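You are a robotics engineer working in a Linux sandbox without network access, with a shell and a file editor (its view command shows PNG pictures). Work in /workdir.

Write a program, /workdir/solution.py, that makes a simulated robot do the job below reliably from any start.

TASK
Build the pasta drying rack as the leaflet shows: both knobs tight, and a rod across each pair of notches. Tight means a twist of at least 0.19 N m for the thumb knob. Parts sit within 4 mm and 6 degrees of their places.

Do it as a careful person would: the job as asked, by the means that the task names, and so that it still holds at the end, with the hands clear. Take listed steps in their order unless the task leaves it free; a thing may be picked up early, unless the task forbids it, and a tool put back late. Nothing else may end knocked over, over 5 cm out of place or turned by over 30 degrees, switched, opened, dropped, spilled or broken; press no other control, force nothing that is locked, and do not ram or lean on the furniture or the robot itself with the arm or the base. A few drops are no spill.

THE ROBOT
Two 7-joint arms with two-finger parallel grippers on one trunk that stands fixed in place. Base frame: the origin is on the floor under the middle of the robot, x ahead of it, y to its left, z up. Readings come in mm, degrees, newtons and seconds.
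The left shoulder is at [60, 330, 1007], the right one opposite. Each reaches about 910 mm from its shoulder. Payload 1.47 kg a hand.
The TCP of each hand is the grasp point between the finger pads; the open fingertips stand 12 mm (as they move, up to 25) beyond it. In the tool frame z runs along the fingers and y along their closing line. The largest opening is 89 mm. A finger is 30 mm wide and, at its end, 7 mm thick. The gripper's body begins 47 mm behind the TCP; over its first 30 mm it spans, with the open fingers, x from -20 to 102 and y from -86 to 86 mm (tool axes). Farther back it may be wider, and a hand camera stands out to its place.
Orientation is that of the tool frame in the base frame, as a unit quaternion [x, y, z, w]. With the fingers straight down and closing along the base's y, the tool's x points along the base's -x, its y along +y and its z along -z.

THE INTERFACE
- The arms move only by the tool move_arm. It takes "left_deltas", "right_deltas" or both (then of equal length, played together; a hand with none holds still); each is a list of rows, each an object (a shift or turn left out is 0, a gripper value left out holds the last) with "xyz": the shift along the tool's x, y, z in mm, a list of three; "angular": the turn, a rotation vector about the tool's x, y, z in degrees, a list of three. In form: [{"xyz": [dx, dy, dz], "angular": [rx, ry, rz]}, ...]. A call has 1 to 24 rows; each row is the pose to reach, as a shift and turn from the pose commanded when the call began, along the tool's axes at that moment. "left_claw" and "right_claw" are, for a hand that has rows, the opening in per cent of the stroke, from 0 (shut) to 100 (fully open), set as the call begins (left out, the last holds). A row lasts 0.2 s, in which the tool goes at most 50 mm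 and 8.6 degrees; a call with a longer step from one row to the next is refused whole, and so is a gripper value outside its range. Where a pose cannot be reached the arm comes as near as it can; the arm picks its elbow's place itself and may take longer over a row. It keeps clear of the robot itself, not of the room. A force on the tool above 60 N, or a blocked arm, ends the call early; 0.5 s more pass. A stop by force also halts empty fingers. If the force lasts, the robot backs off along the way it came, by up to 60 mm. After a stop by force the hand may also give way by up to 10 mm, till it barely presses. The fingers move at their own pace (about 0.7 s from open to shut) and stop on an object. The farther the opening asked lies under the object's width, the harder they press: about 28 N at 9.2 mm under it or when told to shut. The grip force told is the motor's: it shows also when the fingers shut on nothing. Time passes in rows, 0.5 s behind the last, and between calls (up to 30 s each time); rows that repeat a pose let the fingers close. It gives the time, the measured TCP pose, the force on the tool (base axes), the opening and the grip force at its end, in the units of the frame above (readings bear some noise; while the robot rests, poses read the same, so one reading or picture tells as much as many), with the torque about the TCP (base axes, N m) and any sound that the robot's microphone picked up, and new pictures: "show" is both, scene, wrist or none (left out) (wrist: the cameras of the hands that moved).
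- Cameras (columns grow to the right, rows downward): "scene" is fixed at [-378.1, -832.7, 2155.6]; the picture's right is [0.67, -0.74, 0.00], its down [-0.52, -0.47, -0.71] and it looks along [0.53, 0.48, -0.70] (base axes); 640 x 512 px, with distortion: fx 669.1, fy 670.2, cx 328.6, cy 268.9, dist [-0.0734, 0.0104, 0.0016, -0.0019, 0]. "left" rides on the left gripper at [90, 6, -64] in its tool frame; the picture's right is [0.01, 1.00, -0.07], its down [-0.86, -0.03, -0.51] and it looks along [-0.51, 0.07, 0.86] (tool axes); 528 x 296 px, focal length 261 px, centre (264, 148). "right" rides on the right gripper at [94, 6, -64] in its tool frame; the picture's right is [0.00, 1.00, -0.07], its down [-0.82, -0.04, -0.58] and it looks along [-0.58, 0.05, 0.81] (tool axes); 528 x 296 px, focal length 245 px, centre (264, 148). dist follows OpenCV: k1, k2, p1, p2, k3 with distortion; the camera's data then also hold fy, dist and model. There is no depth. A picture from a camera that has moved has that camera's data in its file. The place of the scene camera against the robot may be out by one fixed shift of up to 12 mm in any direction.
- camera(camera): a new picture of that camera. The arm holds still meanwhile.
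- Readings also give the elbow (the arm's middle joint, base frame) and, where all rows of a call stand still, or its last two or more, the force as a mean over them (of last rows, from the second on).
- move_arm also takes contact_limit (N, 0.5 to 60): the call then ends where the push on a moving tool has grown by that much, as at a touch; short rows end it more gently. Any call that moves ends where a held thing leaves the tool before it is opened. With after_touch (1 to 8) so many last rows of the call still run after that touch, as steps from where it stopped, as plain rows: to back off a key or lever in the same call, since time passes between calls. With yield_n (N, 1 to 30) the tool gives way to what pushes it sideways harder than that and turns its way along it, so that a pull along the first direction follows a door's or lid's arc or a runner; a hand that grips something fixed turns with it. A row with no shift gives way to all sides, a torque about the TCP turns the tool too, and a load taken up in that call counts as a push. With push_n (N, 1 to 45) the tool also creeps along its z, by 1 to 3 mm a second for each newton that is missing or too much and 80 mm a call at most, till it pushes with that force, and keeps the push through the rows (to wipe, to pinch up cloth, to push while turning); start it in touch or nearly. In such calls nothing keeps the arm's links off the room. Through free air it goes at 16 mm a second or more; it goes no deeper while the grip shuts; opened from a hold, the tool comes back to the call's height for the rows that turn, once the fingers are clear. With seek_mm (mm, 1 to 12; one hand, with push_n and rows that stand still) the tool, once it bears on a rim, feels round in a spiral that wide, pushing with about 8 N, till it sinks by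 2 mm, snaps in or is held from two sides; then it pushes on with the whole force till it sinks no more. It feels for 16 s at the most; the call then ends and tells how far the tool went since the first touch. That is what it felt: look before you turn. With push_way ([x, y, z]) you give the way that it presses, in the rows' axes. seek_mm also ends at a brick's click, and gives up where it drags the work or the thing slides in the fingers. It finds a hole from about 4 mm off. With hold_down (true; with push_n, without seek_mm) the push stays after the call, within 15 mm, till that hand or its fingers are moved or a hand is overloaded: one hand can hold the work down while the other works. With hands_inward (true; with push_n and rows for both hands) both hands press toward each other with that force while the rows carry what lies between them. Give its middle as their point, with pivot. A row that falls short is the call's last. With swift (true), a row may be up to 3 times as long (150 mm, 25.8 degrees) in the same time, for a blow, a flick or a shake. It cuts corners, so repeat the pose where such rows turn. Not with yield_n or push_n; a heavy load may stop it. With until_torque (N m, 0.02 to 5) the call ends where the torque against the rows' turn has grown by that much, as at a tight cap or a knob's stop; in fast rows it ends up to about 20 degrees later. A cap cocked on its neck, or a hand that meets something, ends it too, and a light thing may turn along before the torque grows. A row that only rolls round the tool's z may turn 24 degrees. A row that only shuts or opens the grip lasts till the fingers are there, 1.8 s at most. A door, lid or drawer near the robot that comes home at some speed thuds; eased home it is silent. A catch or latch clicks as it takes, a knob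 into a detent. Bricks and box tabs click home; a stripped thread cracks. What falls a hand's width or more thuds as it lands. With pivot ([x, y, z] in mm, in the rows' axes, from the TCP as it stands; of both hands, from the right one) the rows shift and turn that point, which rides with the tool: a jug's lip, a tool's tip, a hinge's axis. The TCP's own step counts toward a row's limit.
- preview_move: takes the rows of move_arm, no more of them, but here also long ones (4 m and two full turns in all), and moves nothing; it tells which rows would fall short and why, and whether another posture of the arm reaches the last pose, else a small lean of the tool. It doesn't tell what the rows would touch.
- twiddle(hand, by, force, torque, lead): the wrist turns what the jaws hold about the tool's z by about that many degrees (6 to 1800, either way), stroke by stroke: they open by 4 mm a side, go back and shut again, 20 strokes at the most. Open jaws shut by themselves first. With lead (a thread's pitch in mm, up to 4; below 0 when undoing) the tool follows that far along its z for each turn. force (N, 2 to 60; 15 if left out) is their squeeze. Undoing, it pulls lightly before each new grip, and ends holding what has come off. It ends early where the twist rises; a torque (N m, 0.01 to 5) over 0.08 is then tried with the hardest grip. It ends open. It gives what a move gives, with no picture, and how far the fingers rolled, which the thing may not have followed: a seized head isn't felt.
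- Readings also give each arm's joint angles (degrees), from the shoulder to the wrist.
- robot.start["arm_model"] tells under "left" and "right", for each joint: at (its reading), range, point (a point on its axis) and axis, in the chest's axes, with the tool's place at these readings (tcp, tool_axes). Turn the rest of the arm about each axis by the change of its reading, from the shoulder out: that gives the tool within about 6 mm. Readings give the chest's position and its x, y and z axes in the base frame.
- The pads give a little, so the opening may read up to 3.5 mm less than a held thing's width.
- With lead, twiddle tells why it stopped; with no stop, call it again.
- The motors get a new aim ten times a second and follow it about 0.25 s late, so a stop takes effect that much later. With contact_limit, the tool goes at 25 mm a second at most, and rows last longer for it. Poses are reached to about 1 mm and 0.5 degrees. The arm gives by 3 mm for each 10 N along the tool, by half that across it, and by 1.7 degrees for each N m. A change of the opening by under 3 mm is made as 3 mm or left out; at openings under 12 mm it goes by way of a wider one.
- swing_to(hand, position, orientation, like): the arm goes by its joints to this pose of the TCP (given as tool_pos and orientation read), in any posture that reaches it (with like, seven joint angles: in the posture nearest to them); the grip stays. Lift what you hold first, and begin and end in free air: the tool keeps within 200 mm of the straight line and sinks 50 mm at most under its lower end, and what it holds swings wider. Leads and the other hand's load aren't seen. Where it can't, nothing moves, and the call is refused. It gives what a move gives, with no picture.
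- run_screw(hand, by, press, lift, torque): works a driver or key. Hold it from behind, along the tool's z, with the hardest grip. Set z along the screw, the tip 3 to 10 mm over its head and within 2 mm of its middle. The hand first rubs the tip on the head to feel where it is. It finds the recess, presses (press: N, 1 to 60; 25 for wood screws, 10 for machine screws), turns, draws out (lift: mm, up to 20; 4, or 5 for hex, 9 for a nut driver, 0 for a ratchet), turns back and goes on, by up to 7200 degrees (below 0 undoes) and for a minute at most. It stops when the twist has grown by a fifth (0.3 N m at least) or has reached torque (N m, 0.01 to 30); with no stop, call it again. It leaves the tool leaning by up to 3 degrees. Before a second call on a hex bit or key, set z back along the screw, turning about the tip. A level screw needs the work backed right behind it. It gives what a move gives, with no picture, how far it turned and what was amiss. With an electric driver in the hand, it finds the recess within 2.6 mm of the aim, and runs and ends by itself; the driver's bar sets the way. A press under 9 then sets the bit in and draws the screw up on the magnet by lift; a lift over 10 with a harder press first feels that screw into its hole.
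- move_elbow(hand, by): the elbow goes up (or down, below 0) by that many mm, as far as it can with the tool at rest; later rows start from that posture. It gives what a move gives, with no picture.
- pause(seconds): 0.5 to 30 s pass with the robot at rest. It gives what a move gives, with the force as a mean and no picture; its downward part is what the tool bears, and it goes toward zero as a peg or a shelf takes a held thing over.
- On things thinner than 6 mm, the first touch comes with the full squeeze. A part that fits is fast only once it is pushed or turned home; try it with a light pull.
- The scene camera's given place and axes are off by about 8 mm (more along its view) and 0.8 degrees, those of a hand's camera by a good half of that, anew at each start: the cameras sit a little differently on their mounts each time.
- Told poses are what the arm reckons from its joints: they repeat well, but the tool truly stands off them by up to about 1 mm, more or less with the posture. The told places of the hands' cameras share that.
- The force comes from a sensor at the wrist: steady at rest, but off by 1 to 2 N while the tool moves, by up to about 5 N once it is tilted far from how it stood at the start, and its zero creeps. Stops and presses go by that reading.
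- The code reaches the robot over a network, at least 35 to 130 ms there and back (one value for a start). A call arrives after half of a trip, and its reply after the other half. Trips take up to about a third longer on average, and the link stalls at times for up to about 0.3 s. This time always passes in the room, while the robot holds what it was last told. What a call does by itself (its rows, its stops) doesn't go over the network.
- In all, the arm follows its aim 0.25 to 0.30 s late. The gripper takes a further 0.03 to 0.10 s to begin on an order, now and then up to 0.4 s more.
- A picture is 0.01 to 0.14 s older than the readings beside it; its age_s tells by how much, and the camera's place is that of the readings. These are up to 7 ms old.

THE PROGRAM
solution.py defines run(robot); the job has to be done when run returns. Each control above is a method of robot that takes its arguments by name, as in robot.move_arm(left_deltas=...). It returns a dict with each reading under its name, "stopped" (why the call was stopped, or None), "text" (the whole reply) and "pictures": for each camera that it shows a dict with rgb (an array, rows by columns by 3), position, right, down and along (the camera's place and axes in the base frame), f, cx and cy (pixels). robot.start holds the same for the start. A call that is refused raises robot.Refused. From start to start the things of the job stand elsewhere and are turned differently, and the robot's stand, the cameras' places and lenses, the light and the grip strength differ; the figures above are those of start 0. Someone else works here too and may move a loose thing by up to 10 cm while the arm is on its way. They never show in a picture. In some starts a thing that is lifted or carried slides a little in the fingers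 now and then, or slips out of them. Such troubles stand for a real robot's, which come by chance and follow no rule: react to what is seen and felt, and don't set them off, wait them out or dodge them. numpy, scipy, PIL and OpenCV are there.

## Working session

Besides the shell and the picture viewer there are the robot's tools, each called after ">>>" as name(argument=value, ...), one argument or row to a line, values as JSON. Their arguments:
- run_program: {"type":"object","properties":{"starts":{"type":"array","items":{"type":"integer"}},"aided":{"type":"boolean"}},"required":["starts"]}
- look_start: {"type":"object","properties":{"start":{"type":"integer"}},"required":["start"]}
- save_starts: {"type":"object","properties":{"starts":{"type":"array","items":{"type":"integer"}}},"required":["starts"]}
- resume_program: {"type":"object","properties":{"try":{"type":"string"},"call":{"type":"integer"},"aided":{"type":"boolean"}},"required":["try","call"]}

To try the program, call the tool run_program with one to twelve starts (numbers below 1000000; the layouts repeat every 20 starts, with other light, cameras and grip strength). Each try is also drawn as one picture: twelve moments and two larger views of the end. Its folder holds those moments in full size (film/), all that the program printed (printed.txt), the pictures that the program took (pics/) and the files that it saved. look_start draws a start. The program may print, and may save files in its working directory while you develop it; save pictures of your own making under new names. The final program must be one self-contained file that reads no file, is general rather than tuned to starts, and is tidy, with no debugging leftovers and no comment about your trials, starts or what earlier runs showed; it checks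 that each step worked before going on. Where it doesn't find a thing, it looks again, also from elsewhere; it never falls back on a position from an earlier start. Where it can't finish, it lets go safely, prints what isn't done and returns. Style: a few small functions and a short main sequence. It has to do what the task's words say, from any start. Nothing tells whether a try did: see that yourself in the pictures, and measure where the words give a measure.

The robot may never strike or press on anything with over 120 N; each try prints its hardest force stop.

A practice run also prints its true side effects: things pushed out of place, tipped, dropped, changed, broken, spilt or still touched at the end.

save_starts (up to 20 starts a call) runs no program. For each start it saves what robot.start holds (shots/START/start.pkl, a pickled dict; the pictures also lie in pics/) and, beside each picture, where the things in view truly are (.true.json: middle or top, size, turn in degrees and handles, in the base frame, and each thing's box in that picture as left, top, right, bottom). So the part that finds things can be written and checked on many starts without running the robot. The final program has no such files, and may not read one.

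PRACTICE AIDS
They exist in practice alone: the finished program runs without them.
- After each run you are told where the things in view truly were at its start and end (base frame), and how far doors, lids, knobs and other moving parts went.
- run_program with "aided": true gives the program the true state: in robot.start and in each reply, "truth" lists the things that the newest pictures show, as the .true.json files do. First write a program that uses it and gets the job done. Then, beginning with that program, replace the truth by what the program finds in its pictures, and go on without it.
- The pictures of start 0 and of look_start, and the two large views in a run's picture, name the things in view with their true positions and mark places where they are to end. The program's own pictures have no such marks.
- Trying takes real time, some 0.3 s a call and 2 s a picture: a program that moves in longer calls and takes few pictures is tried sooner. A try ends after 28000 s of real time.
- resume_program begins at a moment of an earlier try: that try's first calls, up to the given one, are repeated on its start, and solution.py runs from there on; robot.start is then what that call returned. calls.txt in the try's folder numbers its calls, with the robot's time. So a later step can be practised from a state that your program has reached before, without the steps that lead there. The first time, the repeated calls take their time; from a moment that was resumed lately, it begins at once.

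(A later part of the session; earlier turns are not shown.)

```bash
cd /workdir/dev && wc -l p1_vision.py p2_arm.py p3_job.py && cat p3_job.py
```

```text
  411 p1_vision.py
  237 p2_arm.py
  609 p3_job.py
 1257 total


# ---------------------------------------------------------------- finding things

UNSEEN = box((200, 1200), 2000, (0, 1020))  # kept clear of until the things in it are found
SURVEY = {'left': ((400, 420, 28), (620, 480, 28), (800, 280, 55), (800, 40, 55), (640, 160, 28), (420, 60, 28)),
          'right': ((400, -300, 28), (620, -300, 28), (560, -40, 28))}  # x, y and the tool's pitch

# Sides to look from: the camera's turn from outward, the tool's pitch, and the distance.
FROM_AFAR = (-130, 0, 380), (-60, -20, 360), (0, 40, 400), (60, -20, 360), (130, 0, 380)
FROM_NEARBY = (100, 0, 240), (0, 45, 260), (-100, 0, 240)
FROM_CLOSE = (-110, -15, 200), (0, -15, 200), (110, -15, 200)
FROM_ABOVE = (-70, 10, 420), (0, 28, 420), (70, 10, 420)

SURE, GONE = .6, .5  # shares of its outline: a part is there above the one, and gone below the other


class Seat:
    """A place in the rack, at an offset from the parts in the seats that bear it."""

    def __init__(self, kind, bearers=(), offset=(0, 0, 0), facing=None):
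        self.kind, self.bearers, self.offset, self.facing = kind, bearers, offset, facing
        self.part, self.loose = None, kind is KNOB

    @property
    def ready(self):
        return all(seat.part and seat.ready for seat in self.bearers)

    @property
    def done(self):
        return self.part and not self.loose

    @property
    def pose(self):
        if not self.bearers:
            return self.part.aligned(self.facing)
        points = [apply(seat.part.aligned(seat.pose), self.offset) for seat in self.bearers]
        level = self.bearers[0].pose
        askew = np.degrees(np.cross(unit(level[:3, 0]), unit(points[0] - points[-1])))
        return about(level, nudge([*np.mean(points, 0) - level[:3, 3], *askew]))

    @property
    def entry(self):
        """Where its part is let go of."""
        return self.pose @ shift(z=THREAD * (self.kind is KNOB))

    def holds(self, part, slack):
        """Whether the part sits in it, within that many mm and degrees. A loose knob sits higher."""
        error = inv(rigid(self.pose)) @ part.aligned(self.pose)
        away = error[:3, 3] - [0, 0, np.clip(error[2, 3], 0, THREAD) * self.loose]
        turned = rotvec(error) * [self.kind is not ROD, 1, self.kind is not KNOB]
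        return part.kind is self.kind and norm(away) < slack and norm(turned) < 1.5 * slack


THREAD = 6.3  # how far a knob goes down as it is tightened
NOTCHES = 100, -36, -68, 68, -100, 36  # from far to near on each side, keeping the posts balanced


def rack_seats(base, arm):
    """The seats in the leaflet's order, with y pointing away from that arm."""
    ground = Seat(BASE, facing=base.aligned(arm.facing(base.pose[:3, 3]) @ turn(z=-90)))
    ground.part = base
    posts = [Seat(POST, [ground], (x, 0, 168)) for x in (90, -90)]
    bars = [Seat(BAR, [post], (0, 0, 23)) for post in posts]
    knobs = [Seat(KNOB, [bar], (0, 0, 25)) for bar in reversed(bars)]
    return [ground, *posts, *bars, *knobs, *(Seat(ROD, bars, (0, y, 5)) for y in NOTCHES)]


class Bench:
    """The two arms, and what is known of the things on the table."""

    def __init__(self, robot):
        self.arms = [Arm(robot, side) for side in SURVEY]
        self.table = shift(z=740)  # a usual height, to aim the first pictures by
        self.fixtures, self.parts, self.seats, self.spots = [UNSEEN], [], [], []
        self.setbacks = 0
        self.last_seen = {}  # for a kind, where a part of it went missing

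    @property
    def size(self):
        return self.table[0, 0]

    @property
    def rack(self):
        return [seat.part for seat in self.seats if seat.part]

    def spares(self, kind):
        return [part for part in self.parts if part.kind is kind and part not in self.rack]

    def missing(self, kind):
        return kind.count - sum(part.kind is kind for part in (*self.parts, self.arm.held) if part)

    def boxes(self, *but):
        return [part.box for part in self.parts if part not in but]

    def screens(self, *but):
        return self.boxes(*but) + [self.arm.pose @ load for load in self.arm.load]

    def obstacles(self, *but, arm=None):
        parked = [other.pose @ box(220, 220, (-300, 25)) for other in self.arms
                  if other is not (arm or self.arm) and other.parked]
        return self.fixtures + self.boxes(*but) + parked

    def doubts(self, count):
        """Chance costs that make the choices differ after setbacks."""
        return np.random.default_rng(self.setbacks).uniform(0, 12 * max(0, self.setbacks - 1), count)

    def travel(self, pose):
        if not self.arm.travel(pose, self.obstacles()):
            raise Setback(f'the {self.arm.side} arm finds no clear way')

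    def use(self, arm):
        """Makes way for this arm by parking the other one."""
        for self.arm in self.arms:
            if self.arm is not arm and not self.arm.parked:
                self.travel(self.arm.home)
        self.arm = arm

    def glance(self, point, yaw, pitch, reach, part=None):
        """A picture of the point, from as nearly that side and distance as the arm can take it."""
        arm, obstacles = self.arm, self.obstacles()
        changes = sorted(product((0, 15, 30, 45), (0, 25, -25, 50, -50), (0, 40, 90, 150)),
                         key=lambda c: c[0] + abs(c[1]) + c[2] / 3)
        poses = [shift(*point) @ arm.facing(point) @ turn(y=-tilt) @ turn(z=yaw + aside) @ DOWN @ turn(y=pitch)
                 @ shift(*-arm.mount[:3, 3] - (reach + more) * unit(np.array([-.47, .06, .88])))
                 for tilt, aside, more in changes]
        room = arm.room(arm.solve(poses), hand_boxes(arm.opening) + arm.load, obstacles).min(1)
        screens = box_faces(self.boxes(part) if part else [])
        for pose in np.array(poses)[room > MARGIN + 2]:
            if not hidden((pose @ arm.mount)[:3, 3], point[None], screens)[0] and arm.travel(pose, obstacles):
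                return [arm.picture()]
        return []

    def survey(self, arm):
        self.use(arm)
        return [view for x, y, pitch in SURVEY[arm.side]
                for view in self.glance(np.array([x, y, self.table[2, 3]]), 0, pitch, 500)]

    def look(self, pose, sides, part=None):
        return [view for side in sides for view in self.glance(pose[:3, 3], *side, part)]

    def look_across(self, pose, reach):
        """Two opposite views, with the pose's x running across the pictures."""
        x, y = (self.arm.facing(pose[:3, 3]).T @ pose)[:2, 0]
        return self.look(pose, [(np.degrees(np.arctan2(y, x)) + side, 0, reach) for side in (90, -90)])

    def refit(self, part, views):
        spread = (3, 3, .01, .01, .01, 2) if part.kind is BASE else (3, 3, 1, 1, 1, 3)
        slides = range(-24, 25, 12) if part.kind is ROD else [0]
        fits = [fit_pose(part.kind, part.pose @ shift(x=x), views, self.screens(part), spread) for x in slides]
        return max(fits, key=lambda fit: merit(fit) - distance(fit.pose, part.pose) / 2)

    def measure(self, part, views):
        """Measures the part anew. Gives the share of it that is there: all, if it is out of sight."""
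        fit = self.refit(part, views)
        if fit.count > 30 and fit.share > SURE:
            part.pose = fit.pose
        return fit.share if fit.count > 30 else 1

    def rack_in_place(self, view):
        """Whether most of what shows of the rack is where it was."""
        fits = [(self.refit(part, [view]), part.pose) for part in self.rack]
        return sum(fit.count * (1 if fit.share > SURE and distance(fit.pose, pose) < 3 else -1)
                   for fit, pose in fits) >= 0

    def forget(self, part):
        self.parts.remove(part)
        self.last_seen[part.kind] = part.pose
        for seat in self.seats:
            seat.part = None if seat.part is part else seat.part

    def admit(self, kind, fit):
        """Takes a missing part into account if it shows well, where no other one is."""
        part = Part(kind, fit.pose)
        apart = all(distance(part.box, other) > 11 for other in self.boxes())
        if self.missing(kind) and fit.count > 60 and fit.share > SURE and apart:
            self.parts.append(part)

    def identify(self, kind, views):
        """Looks for the missing parts of a kind on the table. What isn't plain is seen from close by."""
        for rest in kind.rests:
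            if not self.missing(kind) or not views:
                return
            tall = [part.box for part in self.parts if part.kind is not BASE]
            found = patches(kind, self.table @ rest, views, tall)[:self.missing(kind) + 5]
            fits = [(fit_guise(kind, pose, views, self.boxes()), score, pose) for score, pose in found]
            for fit, score, pose in sorted(fits, key=lambda item: -item[0].share - item[1]):
                if not self.missing(kind) or fit.share + score < .95:
                    break
                if kind is KNOB or fit.share < .72 or fit.count < 800:
                    part = Part(kind, fit.pose)
                    close = self.look(part.box, FROM_CLOSE, part)
                    guesses = pose, shift(*(part.box - pose @ kind.shape.box)[:3, 3]) @ pose
                    fit = max((fit_guise(kind, guess, close, self.boxes()) for guess in guesses), key=merit)
                self.admit(kind, fit)

    def search(self, kind):
        """Looks for what is missing of a kind: on the rack, near its last place, then all over the table."""
        if self.missing(kind) and kind in self.last_seen:
            self.identify(kind, self.look(shift(*self.last_seen[kind][:2, 3]) @ self.table, FROM_ABOVE))
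        if self.missing(kind):
            self.inspect()
        for arm in sorted(self.arms, key=lambda arm: arm is not self.arm):
            if self.missing(kind):
                self.identify(kind, self.survey(arm))

    def follow_rack(self, *parts):
        """Finds the base anew, and takes it that the rack and these parts on it went along."""
        base = self.rack[0]
        views = self.look(base.pose, FROM_ABOVE)
        moved = Part(BASE, find_base(views, self.table))
        if self.measure(moved, views) < SURE:
            raise Setback('the base does not show clearly')
        change = moved.aligned(base.pose) @ inv(base.pose)
        for part in (*self.rack, *parts):
            part.pose = change @ part.pose

    def inspect(self, *parts):
        """Measures the rack and these parts on it, and sees which seats are filled."""
        views = self.look_across(self.rack[0].pose @ shift(z=185), 290)
        if self.measure(self.rack[0], views) < .75:
            self.follow_rack(*parts)
            views = self.look_across(self.rack[0].pose @ shift(z=185), 290)
        for part in (*self.rack[1:], *parts):
            if self.measure(part, views) < GONE and (part in parts or part.kind is ROD) and not self.arm.held:
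                self.forget(part)
        for seat in self.seats:
            if seat.ready and (not seat.part or seat.kind is ROD) and not self.arm.held:
                if not seat.part and self.missing(seat.kind):
                    self.admit(seat.kind, self.refit(Part(seat.kind, seat.entry), views))
                slack = 3.6 if seat.part else 2.8
                seat.part = next((part for part in self.parts if seat.holds(part, slack)), None)


def find_base(views, table):
    found = patches(BASE, table, views, []) if views else []
    if not found:
        raise Setback('the base is not in sight')
    return found[0][1]


def calibrate(views, base):
    """Finds the error of one camera together with the base's pose and size."""
    def placed(x):
        return base.pose @ shift(*x[6:9]) @ turn(z=x[9]) @ grow(1 + x[10])

    x, share, _ = fit_edges(BASE.shape, views, [], lambda x, v: v.pose @ inv(v.pose @ nudge(x)) @ placed(x),
                            (4, 4, 7, .6, .6, .6, 10, 10, 10, 3, .05), len(REACHES))
    if share < SURE:
        raise Setback('the base does not show clearly')
    views[0].camera.error = views[0].camera.error @ nudge(x)
    base.pose = placed(x)


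def first_look(bench, arm, base=None):
    """Surveys the table with one arm and calibrates its camera on the base."""
    views = bench.survey(arm)
    arm.camera.grey = np.median([view.image[:200] for view in views], (0, 1, 2))
    base = base or Part(BASE, find_base(views, bench.table))
    views += bench.look(base.box, FROM_AFAR)
    calibrate(views, base)
    return views, base


def mat_spots(bench):
    """Places on the mat of the posts and crossbars, halfway between them."""
    pairs = sorted(product(bench.spares(POST), bench.spares(BAR)), key=lambda p: distance(p[0].pose, p[1].pose))
    return [shift(*(post.pose + bar.pose)[:2, 3] / 2, bar.pose[2, 3]) @ grow(bench.size) @ shift(z=-11)
            for post, bar in pairs[:2]]


def explore(bench):
    """Finds the table, the leaflet and all the parts."""
    left, right = bench.arms
    bench.fixtures, bench.parts = [UNSEEN], []
    views, base = first_look(bench, left)
    bench.table = shift(z=base.pose[2, 3]) @ grow(norm(base.pose[:3, 0]))
    bench.parts = [base]
    bench.identify(POST, views)
    bench.fixtures = [rigid(bench.table) @ box((200, 1200), 2000, (-50, 0)), find_leaflet(views, bench.table)]
    bench.fixtures += [post.pose @ box(35, 35, (-158, -141)) for post in bench.parts[1:]]
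    views += bench.look(base.box, FROM_NEARBY)
    calibrate(views, base)
    more = first_look(bench, right, base)[0] + bench.look(base.box, FROM_NEARBY)
    calibrate(more, base)
    bench.table = shift(z=base.pose[2, 3]) @ grow(norm(base.pose[:3, 0]))
    bench.parts, bench.seats = [base], rack_seats(base, right)
    bench.measure(base, views)
    bench.use(left)
    for kind in KINDS:
        bench.identify(kind, views + more)
        bench.search(kind)
    bench.spots = mat_spots(bench)
    return True


# ---------------------------------------------------------------- choosing grasps

def holds_on(kind, size):
    """Poses of the tool on a part, in the part's frame, and how much each is to be avoided."""
    width = kind.width * size
    options = [(handle @ grow(1 / size) @ DOWN @ turn(y=pitch) @ shift(aside, 0, depth - fingertip(width)),
                1.5 * norm(handle[:3, 3]) + 8 * (kind.pads[0][1] - depth) + 4 * abs(aside))
               for handle, pitch, (aside, depth) in product(kind.handles, range(-180, 180, 15), kind.pads)]
    holds, costs = map(np.array, zip(*options))
    fits = gaps(holds[:, None] @ hand_boxes(width + kind.play), [kind.shape.box])[:, 0] > 2
    return holds[fits], costs[fits]


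def underlay(bench, kind, pose):
    """The box of a mat that may lie under a part."""
    top = min(apply(pose, kind.shape.corners)[:, 2].min(), bench.table[2, 3] + 9)
    return shift(*pose[:2, 3], top) @ box(400, 400, (-20, 0))


def rate_holds(bench, arm, part, pose, holds, lift):
    """For each hold on the part, were it at that pose: how awkward it is, and the tool's best pose."""
    hand = hand_boxes(part.kind.width * bench.size + part.kind.play)
    obstacles = bench.obstacles(part, arm=arm) + [underlay(bench, part.kind, pose)]
    tools = (pose @ part.kind.twins)[:, None] @ holds
    costs = np.full(tools.shape[:2], np.inf)
    free = (lean(tools) < 100) & (distance(pose, shift(*arm.pivots[0])) < 900)
    free[free] = gaps(tools[free][:, None] @ hand, obstacles).min(1) > 1.2
    if free.any():
        at = tools[free]
        joints = arm.solve(np.concatenate([at, shift(z=lift) @ at]))
        room = np.min([*np.split(arm.room(joints, hand, obstacles), 2),
                       *(gaps((at @ shift(z=-z))[:, None] @ hand, obstacles) for z in (BACK / 2, BACK))], 0)
        roofed = np.min([gaps((shift(z=z) @ at)[:, None] @ hand, obstacles) for z in (100, 150, 200)], (0, 2)) < 15
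        joints = joints.reshape(2, -1, 7)
        spare = np.minimum(joints - JOINT_LIMITS[:, 0], JOINT_LIMITS[:, 1] - joints)[..., 3:].min((0, 2))
        cost = (lean(at) + abs(joints[0, :, 6]) / 15 + abs(joints[0, :, 0]) + (60 / room.clip(5)).sum(1)
                + 60 / spare.clip(1) + 40 * roofed + bench.doubts(len(at)))
        costs[free] = np.where((room.min(1) > 1) & (np.ptp(joints, axis=0).max(1) < 40) & (spare > 3), cost, np.inf)
    return costs.min(0), tools[costs.argmin(0), np.arange(len(holds))]


def plan_grasp(bench, part, stops):
    """How to take the part so that it can go to the first of these poses, by way of the others if
    need be. Gives the arm, the hold, the tool's pose and the number of the stop to go to, or None."""
    holds, hold_costs = holds_on(part.kind, bench.size)
    rated = [[rate_holds(bench, arm, part, pose, holds, part.kind.lift) for arm in bench.arms]
             for pose in (part.pose, *stops)]
    costs = np.array([[cost for cost, _ in row] for row in rated])
    moves = costs[:, None] + costs + hold_costs + [[100 if arm is bench.arm else 120] for arm in bench.arms]
    chain = shortest_chain(np.nan_to_num(moves.min((2, 3)), posinf=0))
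    if not chain:
        return None
    arm, hold = np.unravel_index(moves[0, chain[1]].argmin(), costs.shape[1:])
    return bench.arms[arm], holds[hold], rated[0][arm][1][hold], chain[1] - 1


def lay_bys(bench, kind):
    """Poses in which a knob can be laid down, to be taken anew."""
    ways = [shift(z=14)] + [shift(z=22) @ spin @ turn(x=90) for spin in spins(45)]
    poses = [spot @ way for spot in bench.spots for way in ways if kind is KNOB]
    return [pose for pose in poses if gaps([pose @ kind.shape.box], bench.boxes()).min() > 10]


# ---------------------------------------------------------------- handling

TWISTS = .26, .26, .24, .22, .21  # N m, for a knob that has to take 0.19; the lesser ones for where something slips


def still_there(bench, part, views):
    """Measures a part from over its handle. From there, a rod's ends show too poorly to go by."""
    before = part.pose
    share = bench.measure(part, views)
    along = (inv(part.pose) @ before)[0, 3] * (part.kind is ROD)
    part.pose = part.pose @ shift(x=along)
    return share > SURE and abs(along) < 18


def reach_for(bench, part, hold):
    """Brings the open fingers round the part, seeing on the way that it is still there."""
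    arm, play = bench.arm, part.kind.play
    roomy = gaps(part.pose @ hold @ hand_boxes(part.width + 2 * play), bench.obstacles(part)).min() > 1
    arm.open_to(part.width + (2 if roomy else 1) * play)
    bench.travel(arm.backed(part.pose @ hold))
    views = [arm.picture()]
    there = still_there(bench, part, views)
    if there:
        arm.move(arm.backed(part.pose @ hold @ shift(z=8)))
        if not arm.move(part.pose @ hold, step=4, contact_limit=6):
            arm.move(arm.aim @ shift(z=-2))
        there = still_there(bench, part, views + [arm.picture()])
        if there and distance(arm.pose, part.pose @ hold) < 7:
            return
        arm.move(arm.backed(arm.aim))
    bench.forget(part)
    raise Setback(f'the fingers do not get round a {part.kind.name}' if there else
                  f'a {part.kind.name} is no longer where it was')


def let_go(arm, part):
    arm.held = None
    arm.open_to(part.width + part.kind.play)
    arm.move(arm.backed(arm.aim), step=12)


def pick(bench, part, hold):
    arm = bench.arm
    reach_for(bench, part, hold)
    arm.open_to(0)
    off = inv(arm.pose) @ part.pose @ hold
    arm.held, arm.hold, arm.slip = part, hold, shift(off[0, 3], 0, off[2, 3]) @ turn(y=rotvec(off)[1])
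    bench.forget(part)
    if not (arm.gripping and arm.move(shift(z=part.kind.lift) @ arm.aim, step=10) and arm.gripping):
        raise Setback(f'a {part.kind.name} did not come up')


def see_slip(arm, view):
    """Measures how the part lies in the fingers now."""
    def slipped(x):
        down = arm.pose[2, :3] * -x[3]
        return about(arm.grip, shift(x[0] + down[0], 0, x[1] + down[2]) @ turn(y=x[2]))

    x, share, _ = fit_edges(arm.held.kind.shape, [view], [], lambda x, _: arm.pose @ shift(y=x[4]) @ slipped(x),
                            (.7, .7, 2, 4, 1), 8)
    if share > .5:
        arm.slip = slipped(x) @ arm.hold


def touch_down(arm, pose):
    """Lowers the held part over that pose till it bears; gives its height above the pose then."""
    arm.move(shift(z=arm.aim[2, 3] - pose[2, 3]) @ pose)
    arm.move(shift(z=-6) @ pose, step=3, contact_limit=arm.held.kind.push)
    if not arm.gripping:
        raise Setback(f'a {arm.held.kind.name} slipped out')
    return arm.pose[2, 3] - pose[2, 3]


def set_in(arm, pose, on_stud):
    """Lowers the held part into its place, feeling about where it lands on a rim. Tells whether it went in."""
    deep_enough = 6
    across = shift(*pose[:3, 3]) @ turn(z=np.degrees(np.arctan2(pose[1, 1], pose[0, 1])))
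    rings = [(0, 0)] + [(radius, angle) for radius in (1.8, 3.6) for angle in (0, 180, 90, 270, 45, 225, 135, 315)]
    tries = [shift(*(across @ turn(z=angle))[:2, 0] * radius) @ pose for radius, angle in rings]
    if on_stud:
        deep_enough = min(deep_enough, touch_down(arm, shift(*across[:2, 0] * 6) @ pose) - 2.2)
        arm.move(shift(z=4) @ arm.aim)
    for aim in tries:
        if touch_down(arm, aim) < deep_enough:
            return True
        arm.move(shift(z=4) @ arm.aim)
    return touch_down(arm, pose) < deep_enough


def place(bench, pose, seat=None):
    """Puts the held part at that pose, which is the seat's if one is given, and lets go of it."""
    arm, part = bench.arm, bench.arm.held
    (cost,), (tool,) = rate_holds(bench, arm, part, pose, arm.hold[None], part.kind.lift)
    if np.isinf(cost):
        raise Setback(f'the place of a {part.kind.name} is out of reach')
    twin = inv(pose) @ tool @ inv(arm.hold)
    bench.travel(shift(z=part.kind.lift) @ tool)
    view = arm.picture()
    see_slip(arm, view)
    if seat and not bench.rack_in_place(view):
        arm.move(arm.backed(arm.aim))
        bench.inspect()
        if distance(seat.entry, pose) > 3:
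            raise Setback('the rack is no longer where it was')
        bench.travel(shift(z=part.kind.lift) @ tool)
    goal = (seat.entry if seat else pose) @ twin @ inv(arm.grip)
    if not set_in(arm, goal, on_stud=seat and part.kind is KNOB) and seat:
        arm.move(shift(z=part.kind.lift) @ goal)
        bench.inspect()
        raise Setback(f'a {part.kind.name} does not go in')
    part.pose = arm.pose @ arm.grip
    bench.parts.append(part)
    let_go(arm, part)
    return part


def put_back(bench):
    if bench.arm.held:
        place(bench, bench.arm.held.pose)


def fetch(bench, kind, spares, goal):
    """Takes up one of the parts for that pose. If it can't go there in one hold, it is laid down in a better way."""
    spares = sorted(spares, key=lambda part: (
        distance(part.pose, goal) > 40, round(part.aligned(goal)[2, 2]), distance(part.pose, goal)))
    for part, stops in product(spares, ([goal], [goal, *lay_bys(bench, kind)])):
        if plan := plan_grasp(bench, part, stops):
            break
    else:
        raise Setback(f'there is no {kind.name} that can be taken')
    arm, hold, tool, stop = plan
    if arm is not bench.arm:
        bench.use(arm)
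        bench.inspect()
        return
    part.pose = tool @ inv(hold)
    if part.kind is ROD:
        bench.measure(part, bench.look_across(part.pose, 210))
    pick(bench, part, hold)
    if stop:
        bench.forget(place(bench, stops[stop]))


def square(bench, seat):
    """Squeezes a crossbar square to the base, if its knob has turned it within its play."""
    arm, bar = bench.arm, seat.part
    if abs(rotvec(inv(seat.pose) @ bar.aligned(seat.pose))[2]) < .8:
        return
    holds, hold_costs = holds_on(BAR, bench.size)
    costs, tools = rate_holds(bench, arm, bar, seat.pose, holds, 0)
    if np.isfinite(costs.min()):
        tool = tools[(costs + hold_costs).argmin()]
        arm.open_to(bar.width + 2 * BAR.play)
        bench.travel(arm.backed(tool))
        if arm.move(tool, step=4, contact_limit=3):
            arm.open_to(0)
        let_go(arm, bar)
        bench.inspect()


def tighten(bench, seat):
    """Gives the knob a run of turns. It is tight once it stops at the torque, down on its crossbar."""
    knob = seat.part
    knob.pose = shift(*knob.pose[:3, 3]) @ grow(bench.size)
    hold = grow(1 / bench.size) @ DOWN @ shift(z=-18)
    for arm in sorted(bench.arms, key=lambda arm: arm is not bench.arm):
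        (cost,), (tool,) = rate_holds(bench, arm, knob, knob.pose, hold[None], 0)
        if np.isfinite(cost):
            break
    else:
        raise Setback('a knob is out of reach')
    bench.use(arm)
    knob.pose = tool @ inv(hold)
    reach_for(bench, knob, hold)
    arm.move(shift(*knob.pose[:3, 3] - (tool @ inv(hold))[:3, 3]) @ tool)
    at_torque = arm.screw(TWISTS)
    knob.pose[2, 3] = (arm.pose @ inv(hold))[2, 3]
    let_go(arm, knob)
    if at_torque:
        bench.inspect()
        seat.loose = knob.pose[2, 3] - seat.pose[2, 3] > 3
        square(bench, seat.bearers[0])


# ---------------------------------------------------------------- the job

def turn_knobs(bench):
    """Lays a knob that is upside down on its side, while there is most room. Tells whether there is none."""
    put_back(bench)
    bench.search(KNOB)
    upturned = [knob for knob in bench.spares(KNOB) if knob.pose[2, 2] < -.5]
    if upturned:
        fetch(bench, KNOB, upturned, bench.rack[0].pose @ shift(z=216))
    return not upturned


def mount(bench, kind):
    """Takes the next step on the first seat of this kind that isn't done, or tells that all are."""
    seat = next((seat for seat in bench.seats if seat.kind is kind and not seat.done), None)
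    if not seat:
        return True
    if seat.part:
        tighten(bench, seat)
    elif bench.arm.held:
        bench.inspect(place(bench, seat.entry, seat))
    else:
        bench.search(kind)
        if not seat.part:
            fetch(bench, kind, bench.spares(kind), seat.entry)
    if seat.done:
        bench.setbacks = 0
    return False


def withdraw(bench):
    put_back(bench)
    bench.use(None)
    return True


def persist(bench, step, *details):
    """Repeats the step till it tells that it is through, unless there are too many setbacks in a row."""
    bench.setbacks = 0
    for _ in range(80):
        arm = bench.arm
        try:
            if arm.held and not arm.gripping:
                bench.last_seen[arm.held.kind] = arm.pose
                let_go(arm, arm.held)
            if step(bench, *details):
                return True
        except (Setback, arm.robot.Refused) as setback:
            print(f'Setback: {setback}.')
            bench.setbacks += 1
            if bench.setbacks > 6:
                break
    return False


def run(robot):
    bench = Bench(robot)
    built = persist(bench, explore) and persist(bench, mount, POST)
    if built:
        persist(bench, turn_knobs)
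        built = all(persist(bench, mount, kind) for kind in (BAR, KNOB, ROD))
    if not persist(bench, withdraw):
        print('Not done: the hands are not clear.')
    undone = ', '.join(seat.kind.name for seat in bench.seats if not seat.done)
    print('The rack is built.' if built else f"Not done: {undone or 'the whole rack'}.")
```

```bash
cd /workdir/dev && cat p2_arm.py
```

```text
# ---------------------------------------------------------------- the arms

DOWN = turn(x=180)
JOINT_LIMITS = np.array([(-170, 170), (-112, 114), (-1, 1), (30, 178), (-120, 120), (-90, 170), (-160, 160)])
BACK = 70  # how far the hand draws back from a part
MARGIN = 20  # the room that an arm keeps on its way


def fingertip(opening):
    """How far the fingers reach beyond the TCP."""
    return np.sqrt(55 ** 2 - (opening / 2 - 9) ** 2) - 30


def finger_boxes(opening, slack=0):
    inner, tip = opening / 2, fingertip(opening)
    steps = (31, 7, 0, 10), (32, 13.5, 10, 40), (40, 30, 40, 58), (44, 48, 58, 100)
    return [side @ box(width + 2 * slack, (inner - slack, inner + thick + slack), (tip - back, tip - front + slack))
            for width, thick, front, back in steps for side in spins(180)]


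def hand_boxes(opening):
    return finger_boxes(opening) + [
        box(48, 104, (-82, -47)), box((-60, 42), 108, (-160, -82)),
        box((40, 120), 64, (-104, -47)), box(104, 104, (-295, -160))]


def gaps(boxes, others):
    """For each set of boxes, how far it is at least from each of the others (below 0 if they meet)."""
    a, b = np.broadcast_arrays(np.array(boxes)[..., None, :3, :], np.array(others)[:, :3])
    between = a[..., 3] - b[..., 3]
    gap = (abs(between) - abs(a[..., :3]).sum(-1) - abs(b[..., :3]).sum(-1)).max(-1)
    near = gap < 2 * MARGIN
    a, b = a[near][..., :3], b[near][..., :3]
    crossed = np.cross(a[..., None], b[..., None, :], axis=1).reshape(-1, 3, 9)
    axes = unit(np.concatenate([a, b, crossed + 1e-6], 2).transpose(0, 2, 1))
    gap[near] = (abs(axes @ between[near][..., None]).sum(2) - (abs(axes @ a) + abs(axes @ b)).sum(2)).max(1)
    return gap.min(-2)


def lean(poses):
    """The angle of the fingers from straight down."""
    return np.degrees(np.arccos(np.clip(-poses[..., 2, 2], -1, 1)))


class Arm:
    def __init__(self, robot, side):
        self.robot, self.side, self.reply = robot, side, robot.start
        model, chest = robot.start['arm_model'][side], robot.start['chest position']
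        self.zero, self.axes, self.pivots = model['at'], np.array(model['axis']), np.add(model['point'], chest)
        self.tool = shift(*np.add(model['tcp'], chest))
        self.tool[:3, :3] = self.pose[:3, :3]
        self.mount = inv(self.pose) @ camera_pose(robot.start['pictures'][side])
        self.home = shift(*self.pivots[0] * [1, 1.4, 1] + [220, 0, 120]) @ DOWN
        self.camera, self.aim = Camera(), self.pose
        self.held = None  # the part in the fingers
        self.hold = self.slip = None  # the tool's intended pose on it, and how far the part is off that

    def reading(self, name):
        return np.array(self.reply[f'{self.side}_{name}'])

    @property
    def pose(self):
        pose = shift(*self.reading('tool_pos'))
        pose[:3, :3] = Rotation.from_quat(self.reading('orientation')).as_matrix()
        return pose

    @property
    def opening(self):
        return float(self.reading('gripper_width'))

    @property
    def parked(self):
        return distance(self.pose, self.home) < 20

    @property
    def gripping(self):
        return abs(self.opening - self.held.width) < 4

    @property
    def grip(self):
        """The pose of the held part in the tool's frame."""
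        return self.slip @ inv(self.hold)

    @property
    def load(self):
        return [self.grip @ self.held.kind.shape.box] if self.held else []

    def facing(self, point):
        """The turn that takes the base frame's x to the way from the shoulder to that point."""
        x, y, _ = point - self.pivots[0]
        return turn(z=np.degrees(np.arctan2(y, x)))

    def forward(self, joints):
        """For rows of joint angles: the tool's poses, the joints' axes and their pivots."""
        moved, axes, pivots = np.tile(np.eye(4), (len(joints), 1, 1)), [], []
        for axis, pivot, angles in zip(self.axes, self.pivots, (joints - self.zero).T):
            axes.append(moved[:, :3, :3] @ axis)
            pivots.append(moved[:, :3] @ np.r_[pivot, 1])
            moved[:, :3, :3] = moved[:, :3, :3] @ Rotation.from_rotvec(np.outer(np.radians(angles), axis)).as_matrix()
            moved[:, :3, 3] = pivots[-1] - moved[:, :3, :3] @ pivot
        return moved @ self.tool, np.stack(axes, 1), np.stack(pivots, 1)

    def solve(self, poses, wrist=80):
        """Joint angles for these poses with the elbow up, or NaN for those out of easy reach."""
        poses = np.array(poses)
        marks = np.array([[0, 0], [0, 0], [0, -200], [1, 1]])
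        joints = np.tile([0., 0, 0, 100, 0, wrist, 0], (len(poses), 1))
        for _ in range(16):
            tools, axes, pivots = self.forward(joints)
            have, want = ((p @ marks)[:, :3].transpose(0, 2, 1) for p in (tools, poses))
            slopes = np.cross(axes[:, :, None], have[:, None] - pivots[:, :, None]).reshape(-1, 7, 6)
            slopes[:, [2, 6]] = 0
            step = np.linalg.solve(slopes @ slopes.transpose(0, 2, 1) + 50 * np.eye(7),
                                   slopes @ (want - have).reshape(-1, 6, 1))[..., 0]
            joints += np.degrees(step / np.maximum(1, 2 * abs(step).max(1, keepdims=True)))
        tools, axes, _ = self.forward(joints)
        twist = Rotation.from_matrix((poses @ inv(tools))[:, :3, :3]).as_rotvec(degrees=True)
        joints[:, 6] = (twist * axes[:, 6]).sum(1)
        bad = ((abs(want - have).max((1, 2)) > 1) | (abs(joints[:, 5]) < 14)
               | (joints != joints.clip(*JOINT_LIMITS.T)).any(1))
        joints[bad] = self.solve(poses[bad], -60) if wrist > 0 and bad.any() else np.nan
        return joints

    def eased(self, poses):
        """The poses, each leant away from the shoulder as far as it takes to reach it, if a little will do."""
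        poses = np.array(poses)
        for _ in range(4):
            short = np.flatnonzero(~(self.solve(poses)[:, 3] > JOINT_LIMITS[3, 0] + 8))
            if not len(short):
                break
            for i in short:
                facing = self.facing(poses[i, :3, 3])
                poses[i] = about(poses[i], facing @ turn(y=-4) @ facing.T)
        return poses

    def backed(self, pose):
        """The pose from which the open fingers come to this one, and to which they go from it."""
        return self.eased([pose @ shift(z=-BACK)])[0]

    def room(self, joints, hand, obstacles):
        """For rows of joint angles, the gap from hand and forearm to each obstacle."""
        gap = np.full((len(joints), len(obstacles)), -np.inf)
        known = ~np.isnan(joints).any(1)
        if known.any():
            tools, _, pivots = self.forward(joints[known])
            forearm = np.tile(box(100, 100, 100), (len(tools), 4, 1, 1))
            forearm[..., :3, 3] = np.linspace(pivots[:, 5], pivots[:, 3], 4, axis=1)
            gap[known] = gaps(np.concatenate([tools[:, None] @ hand, forearm], 1), obstacles)
        return gap

    def route(self, pose, obstacles):
        """Postures that lead to the pose, clear of the obstacles."""
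        hand = hand_boxes(self.opening) + self.load
        detours = [shift(*apply(self.facing(end[:3, 3]), [-back, 0, up])) @ end
                   for end in (self.pose, pose) for up in (30, 80, 150, 240) for back in (0, 70, 150, 240)]
        nodes = np.r_[[self.reading('joint angles')], self.solve([pose, self.home, *self.eased(detours)])]
        need = np.minimum(self.room(nodes, hand, obstacles).min(1) - 2, MARGIN)
        usable = (need == MARGIN) | (np.arange(len(nodes)) < 2) & np.isfinite(need)
        lengths = np.where(np.outer(usable, usable), norm(nodes[:, None] - nodes, axis=2) + 30, 0)
        checked = set()
        while chain := shortest_chain(lengths):
            legs = [leg for leg in zip(chain, chain[1:]) if leg not in checked]
            if not legs:
                return nodes[chain]
            for a, b in legs:
                checked.add((a, b))
                way = np.linspace(nodes[a], nodes[b], int(lengths[a, b] / 3))
                if self.room(way, hand, obstacles).min() < min(need[a], need[b]):
                    lengths[a, b] = 0
        return None

    def travel(self, pose, obstacles):
        """Swings to the pose by a clear way, and tells whether there was one."""
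        chain = self.route(pose, obstacles)
        if chain is None:
            return False
        stops = np.concatenate([np.linspace(a, b, int(abs(b - a)[:6].max() / 35) + 2)[1:]
                                for a, b in zip(chain, chain[1:])])
        for joints, stop in zip(stops, [*self.forward(stops)[0][:-1], pose]):
            try:
                self.reply = self.robot.swing_to(
                    hand=self.side, position=stop[:3, 3].tolist(), like=joints.tolist(),
                    orientation=Rotation.from_matrix(stop[:3, :3]).as_quat().tolist())
            except self.robot.Refused:
                return False
            self.aim = self.pose if self.reply['stopped'] else stop
            if self.reply['stopped']:
                raise Setback(f"the {self.side} arm was stopped: {self.reply['stopped']}")
        return True

    def move(self, pose, step=20, hold=0, **options):
        """Goes straight to the pose, and tells whether it got there without a stop."""
        change = inv(self.aim) @ pose
        way, angles = change[:3, 3], rotvec(change)
        count = min(24, int(max(norm(way) / step, norm(angles) / 6)) + 1)
        shares = [*np.linspace(0, 1, count + 1)[1:], *[1] * hold]
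        rows = [{'xyz': (way * share).tolist(), 'angular': (angles * share).tolist()} for share in shares]
        self.reply = self.robot.move_arm(**{f'{self.side}_deltas': rows}, **options)
        if self.reply['stopped']:
            share = np.clip((inv(self.aim) @ self.pose)[:3, 3] @ way / (way @ way + 1e-6), 0, 1)
            pose = self.aim @ nudge(np.r_[way, angles] * share)
        self.aim = self.pose if 'out of reach' in self.reply['text'] else pose
        return not self.reply['stopped']

    def open_to(self, opening):
        self.move(self.aim, hold=4, **{f'{self.side}_claw': min(100., opening / .89)})

    def screw(self, torques):
        """Spins the knob between the fingers down its thread. Once it binds, it gets short, quick twists,
        which hardly turn the rack along. Tells whether one of them came to its torque."""
        self.reply = self.robot.twiddle(hand=self.side, by=1800, force=20, torque=.08, lead=1.)
        self.aim, opening = self.pose, self.opening
        if not self.reply['stopped']:
            return False
        self.move(self.aim @ turn(z=-90))
        for torque in torques:
            self.open_to(0)
            if not self.move(self.aim @ turn(z=17), until_torque=torque):
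                self.aim = self.pose
                return 'torque' in self.reply['stopped']
            self.open_to(opening)
        return False

    def picture(self):
        screens = [self.pose @ b for b in finger_boxes(self.opening, 1.5)[:6]]
        return View(self.robot.camera(camera=self.side)['pictures'][self.side], self.camera, screens)


def shortest_chain(lengths):
    """The cheapest chain of nodes from 0 to 1, where a length of 0 is no link; empty if there is none."""
    before = dijkstra(lengths, indices=0, return_predecessors=True)[1]
    chain = [1]
    while chain[0] > 0:
        chain.insert(0, before[chain[0]])
    return chain if chain[0] == 0 else []
```

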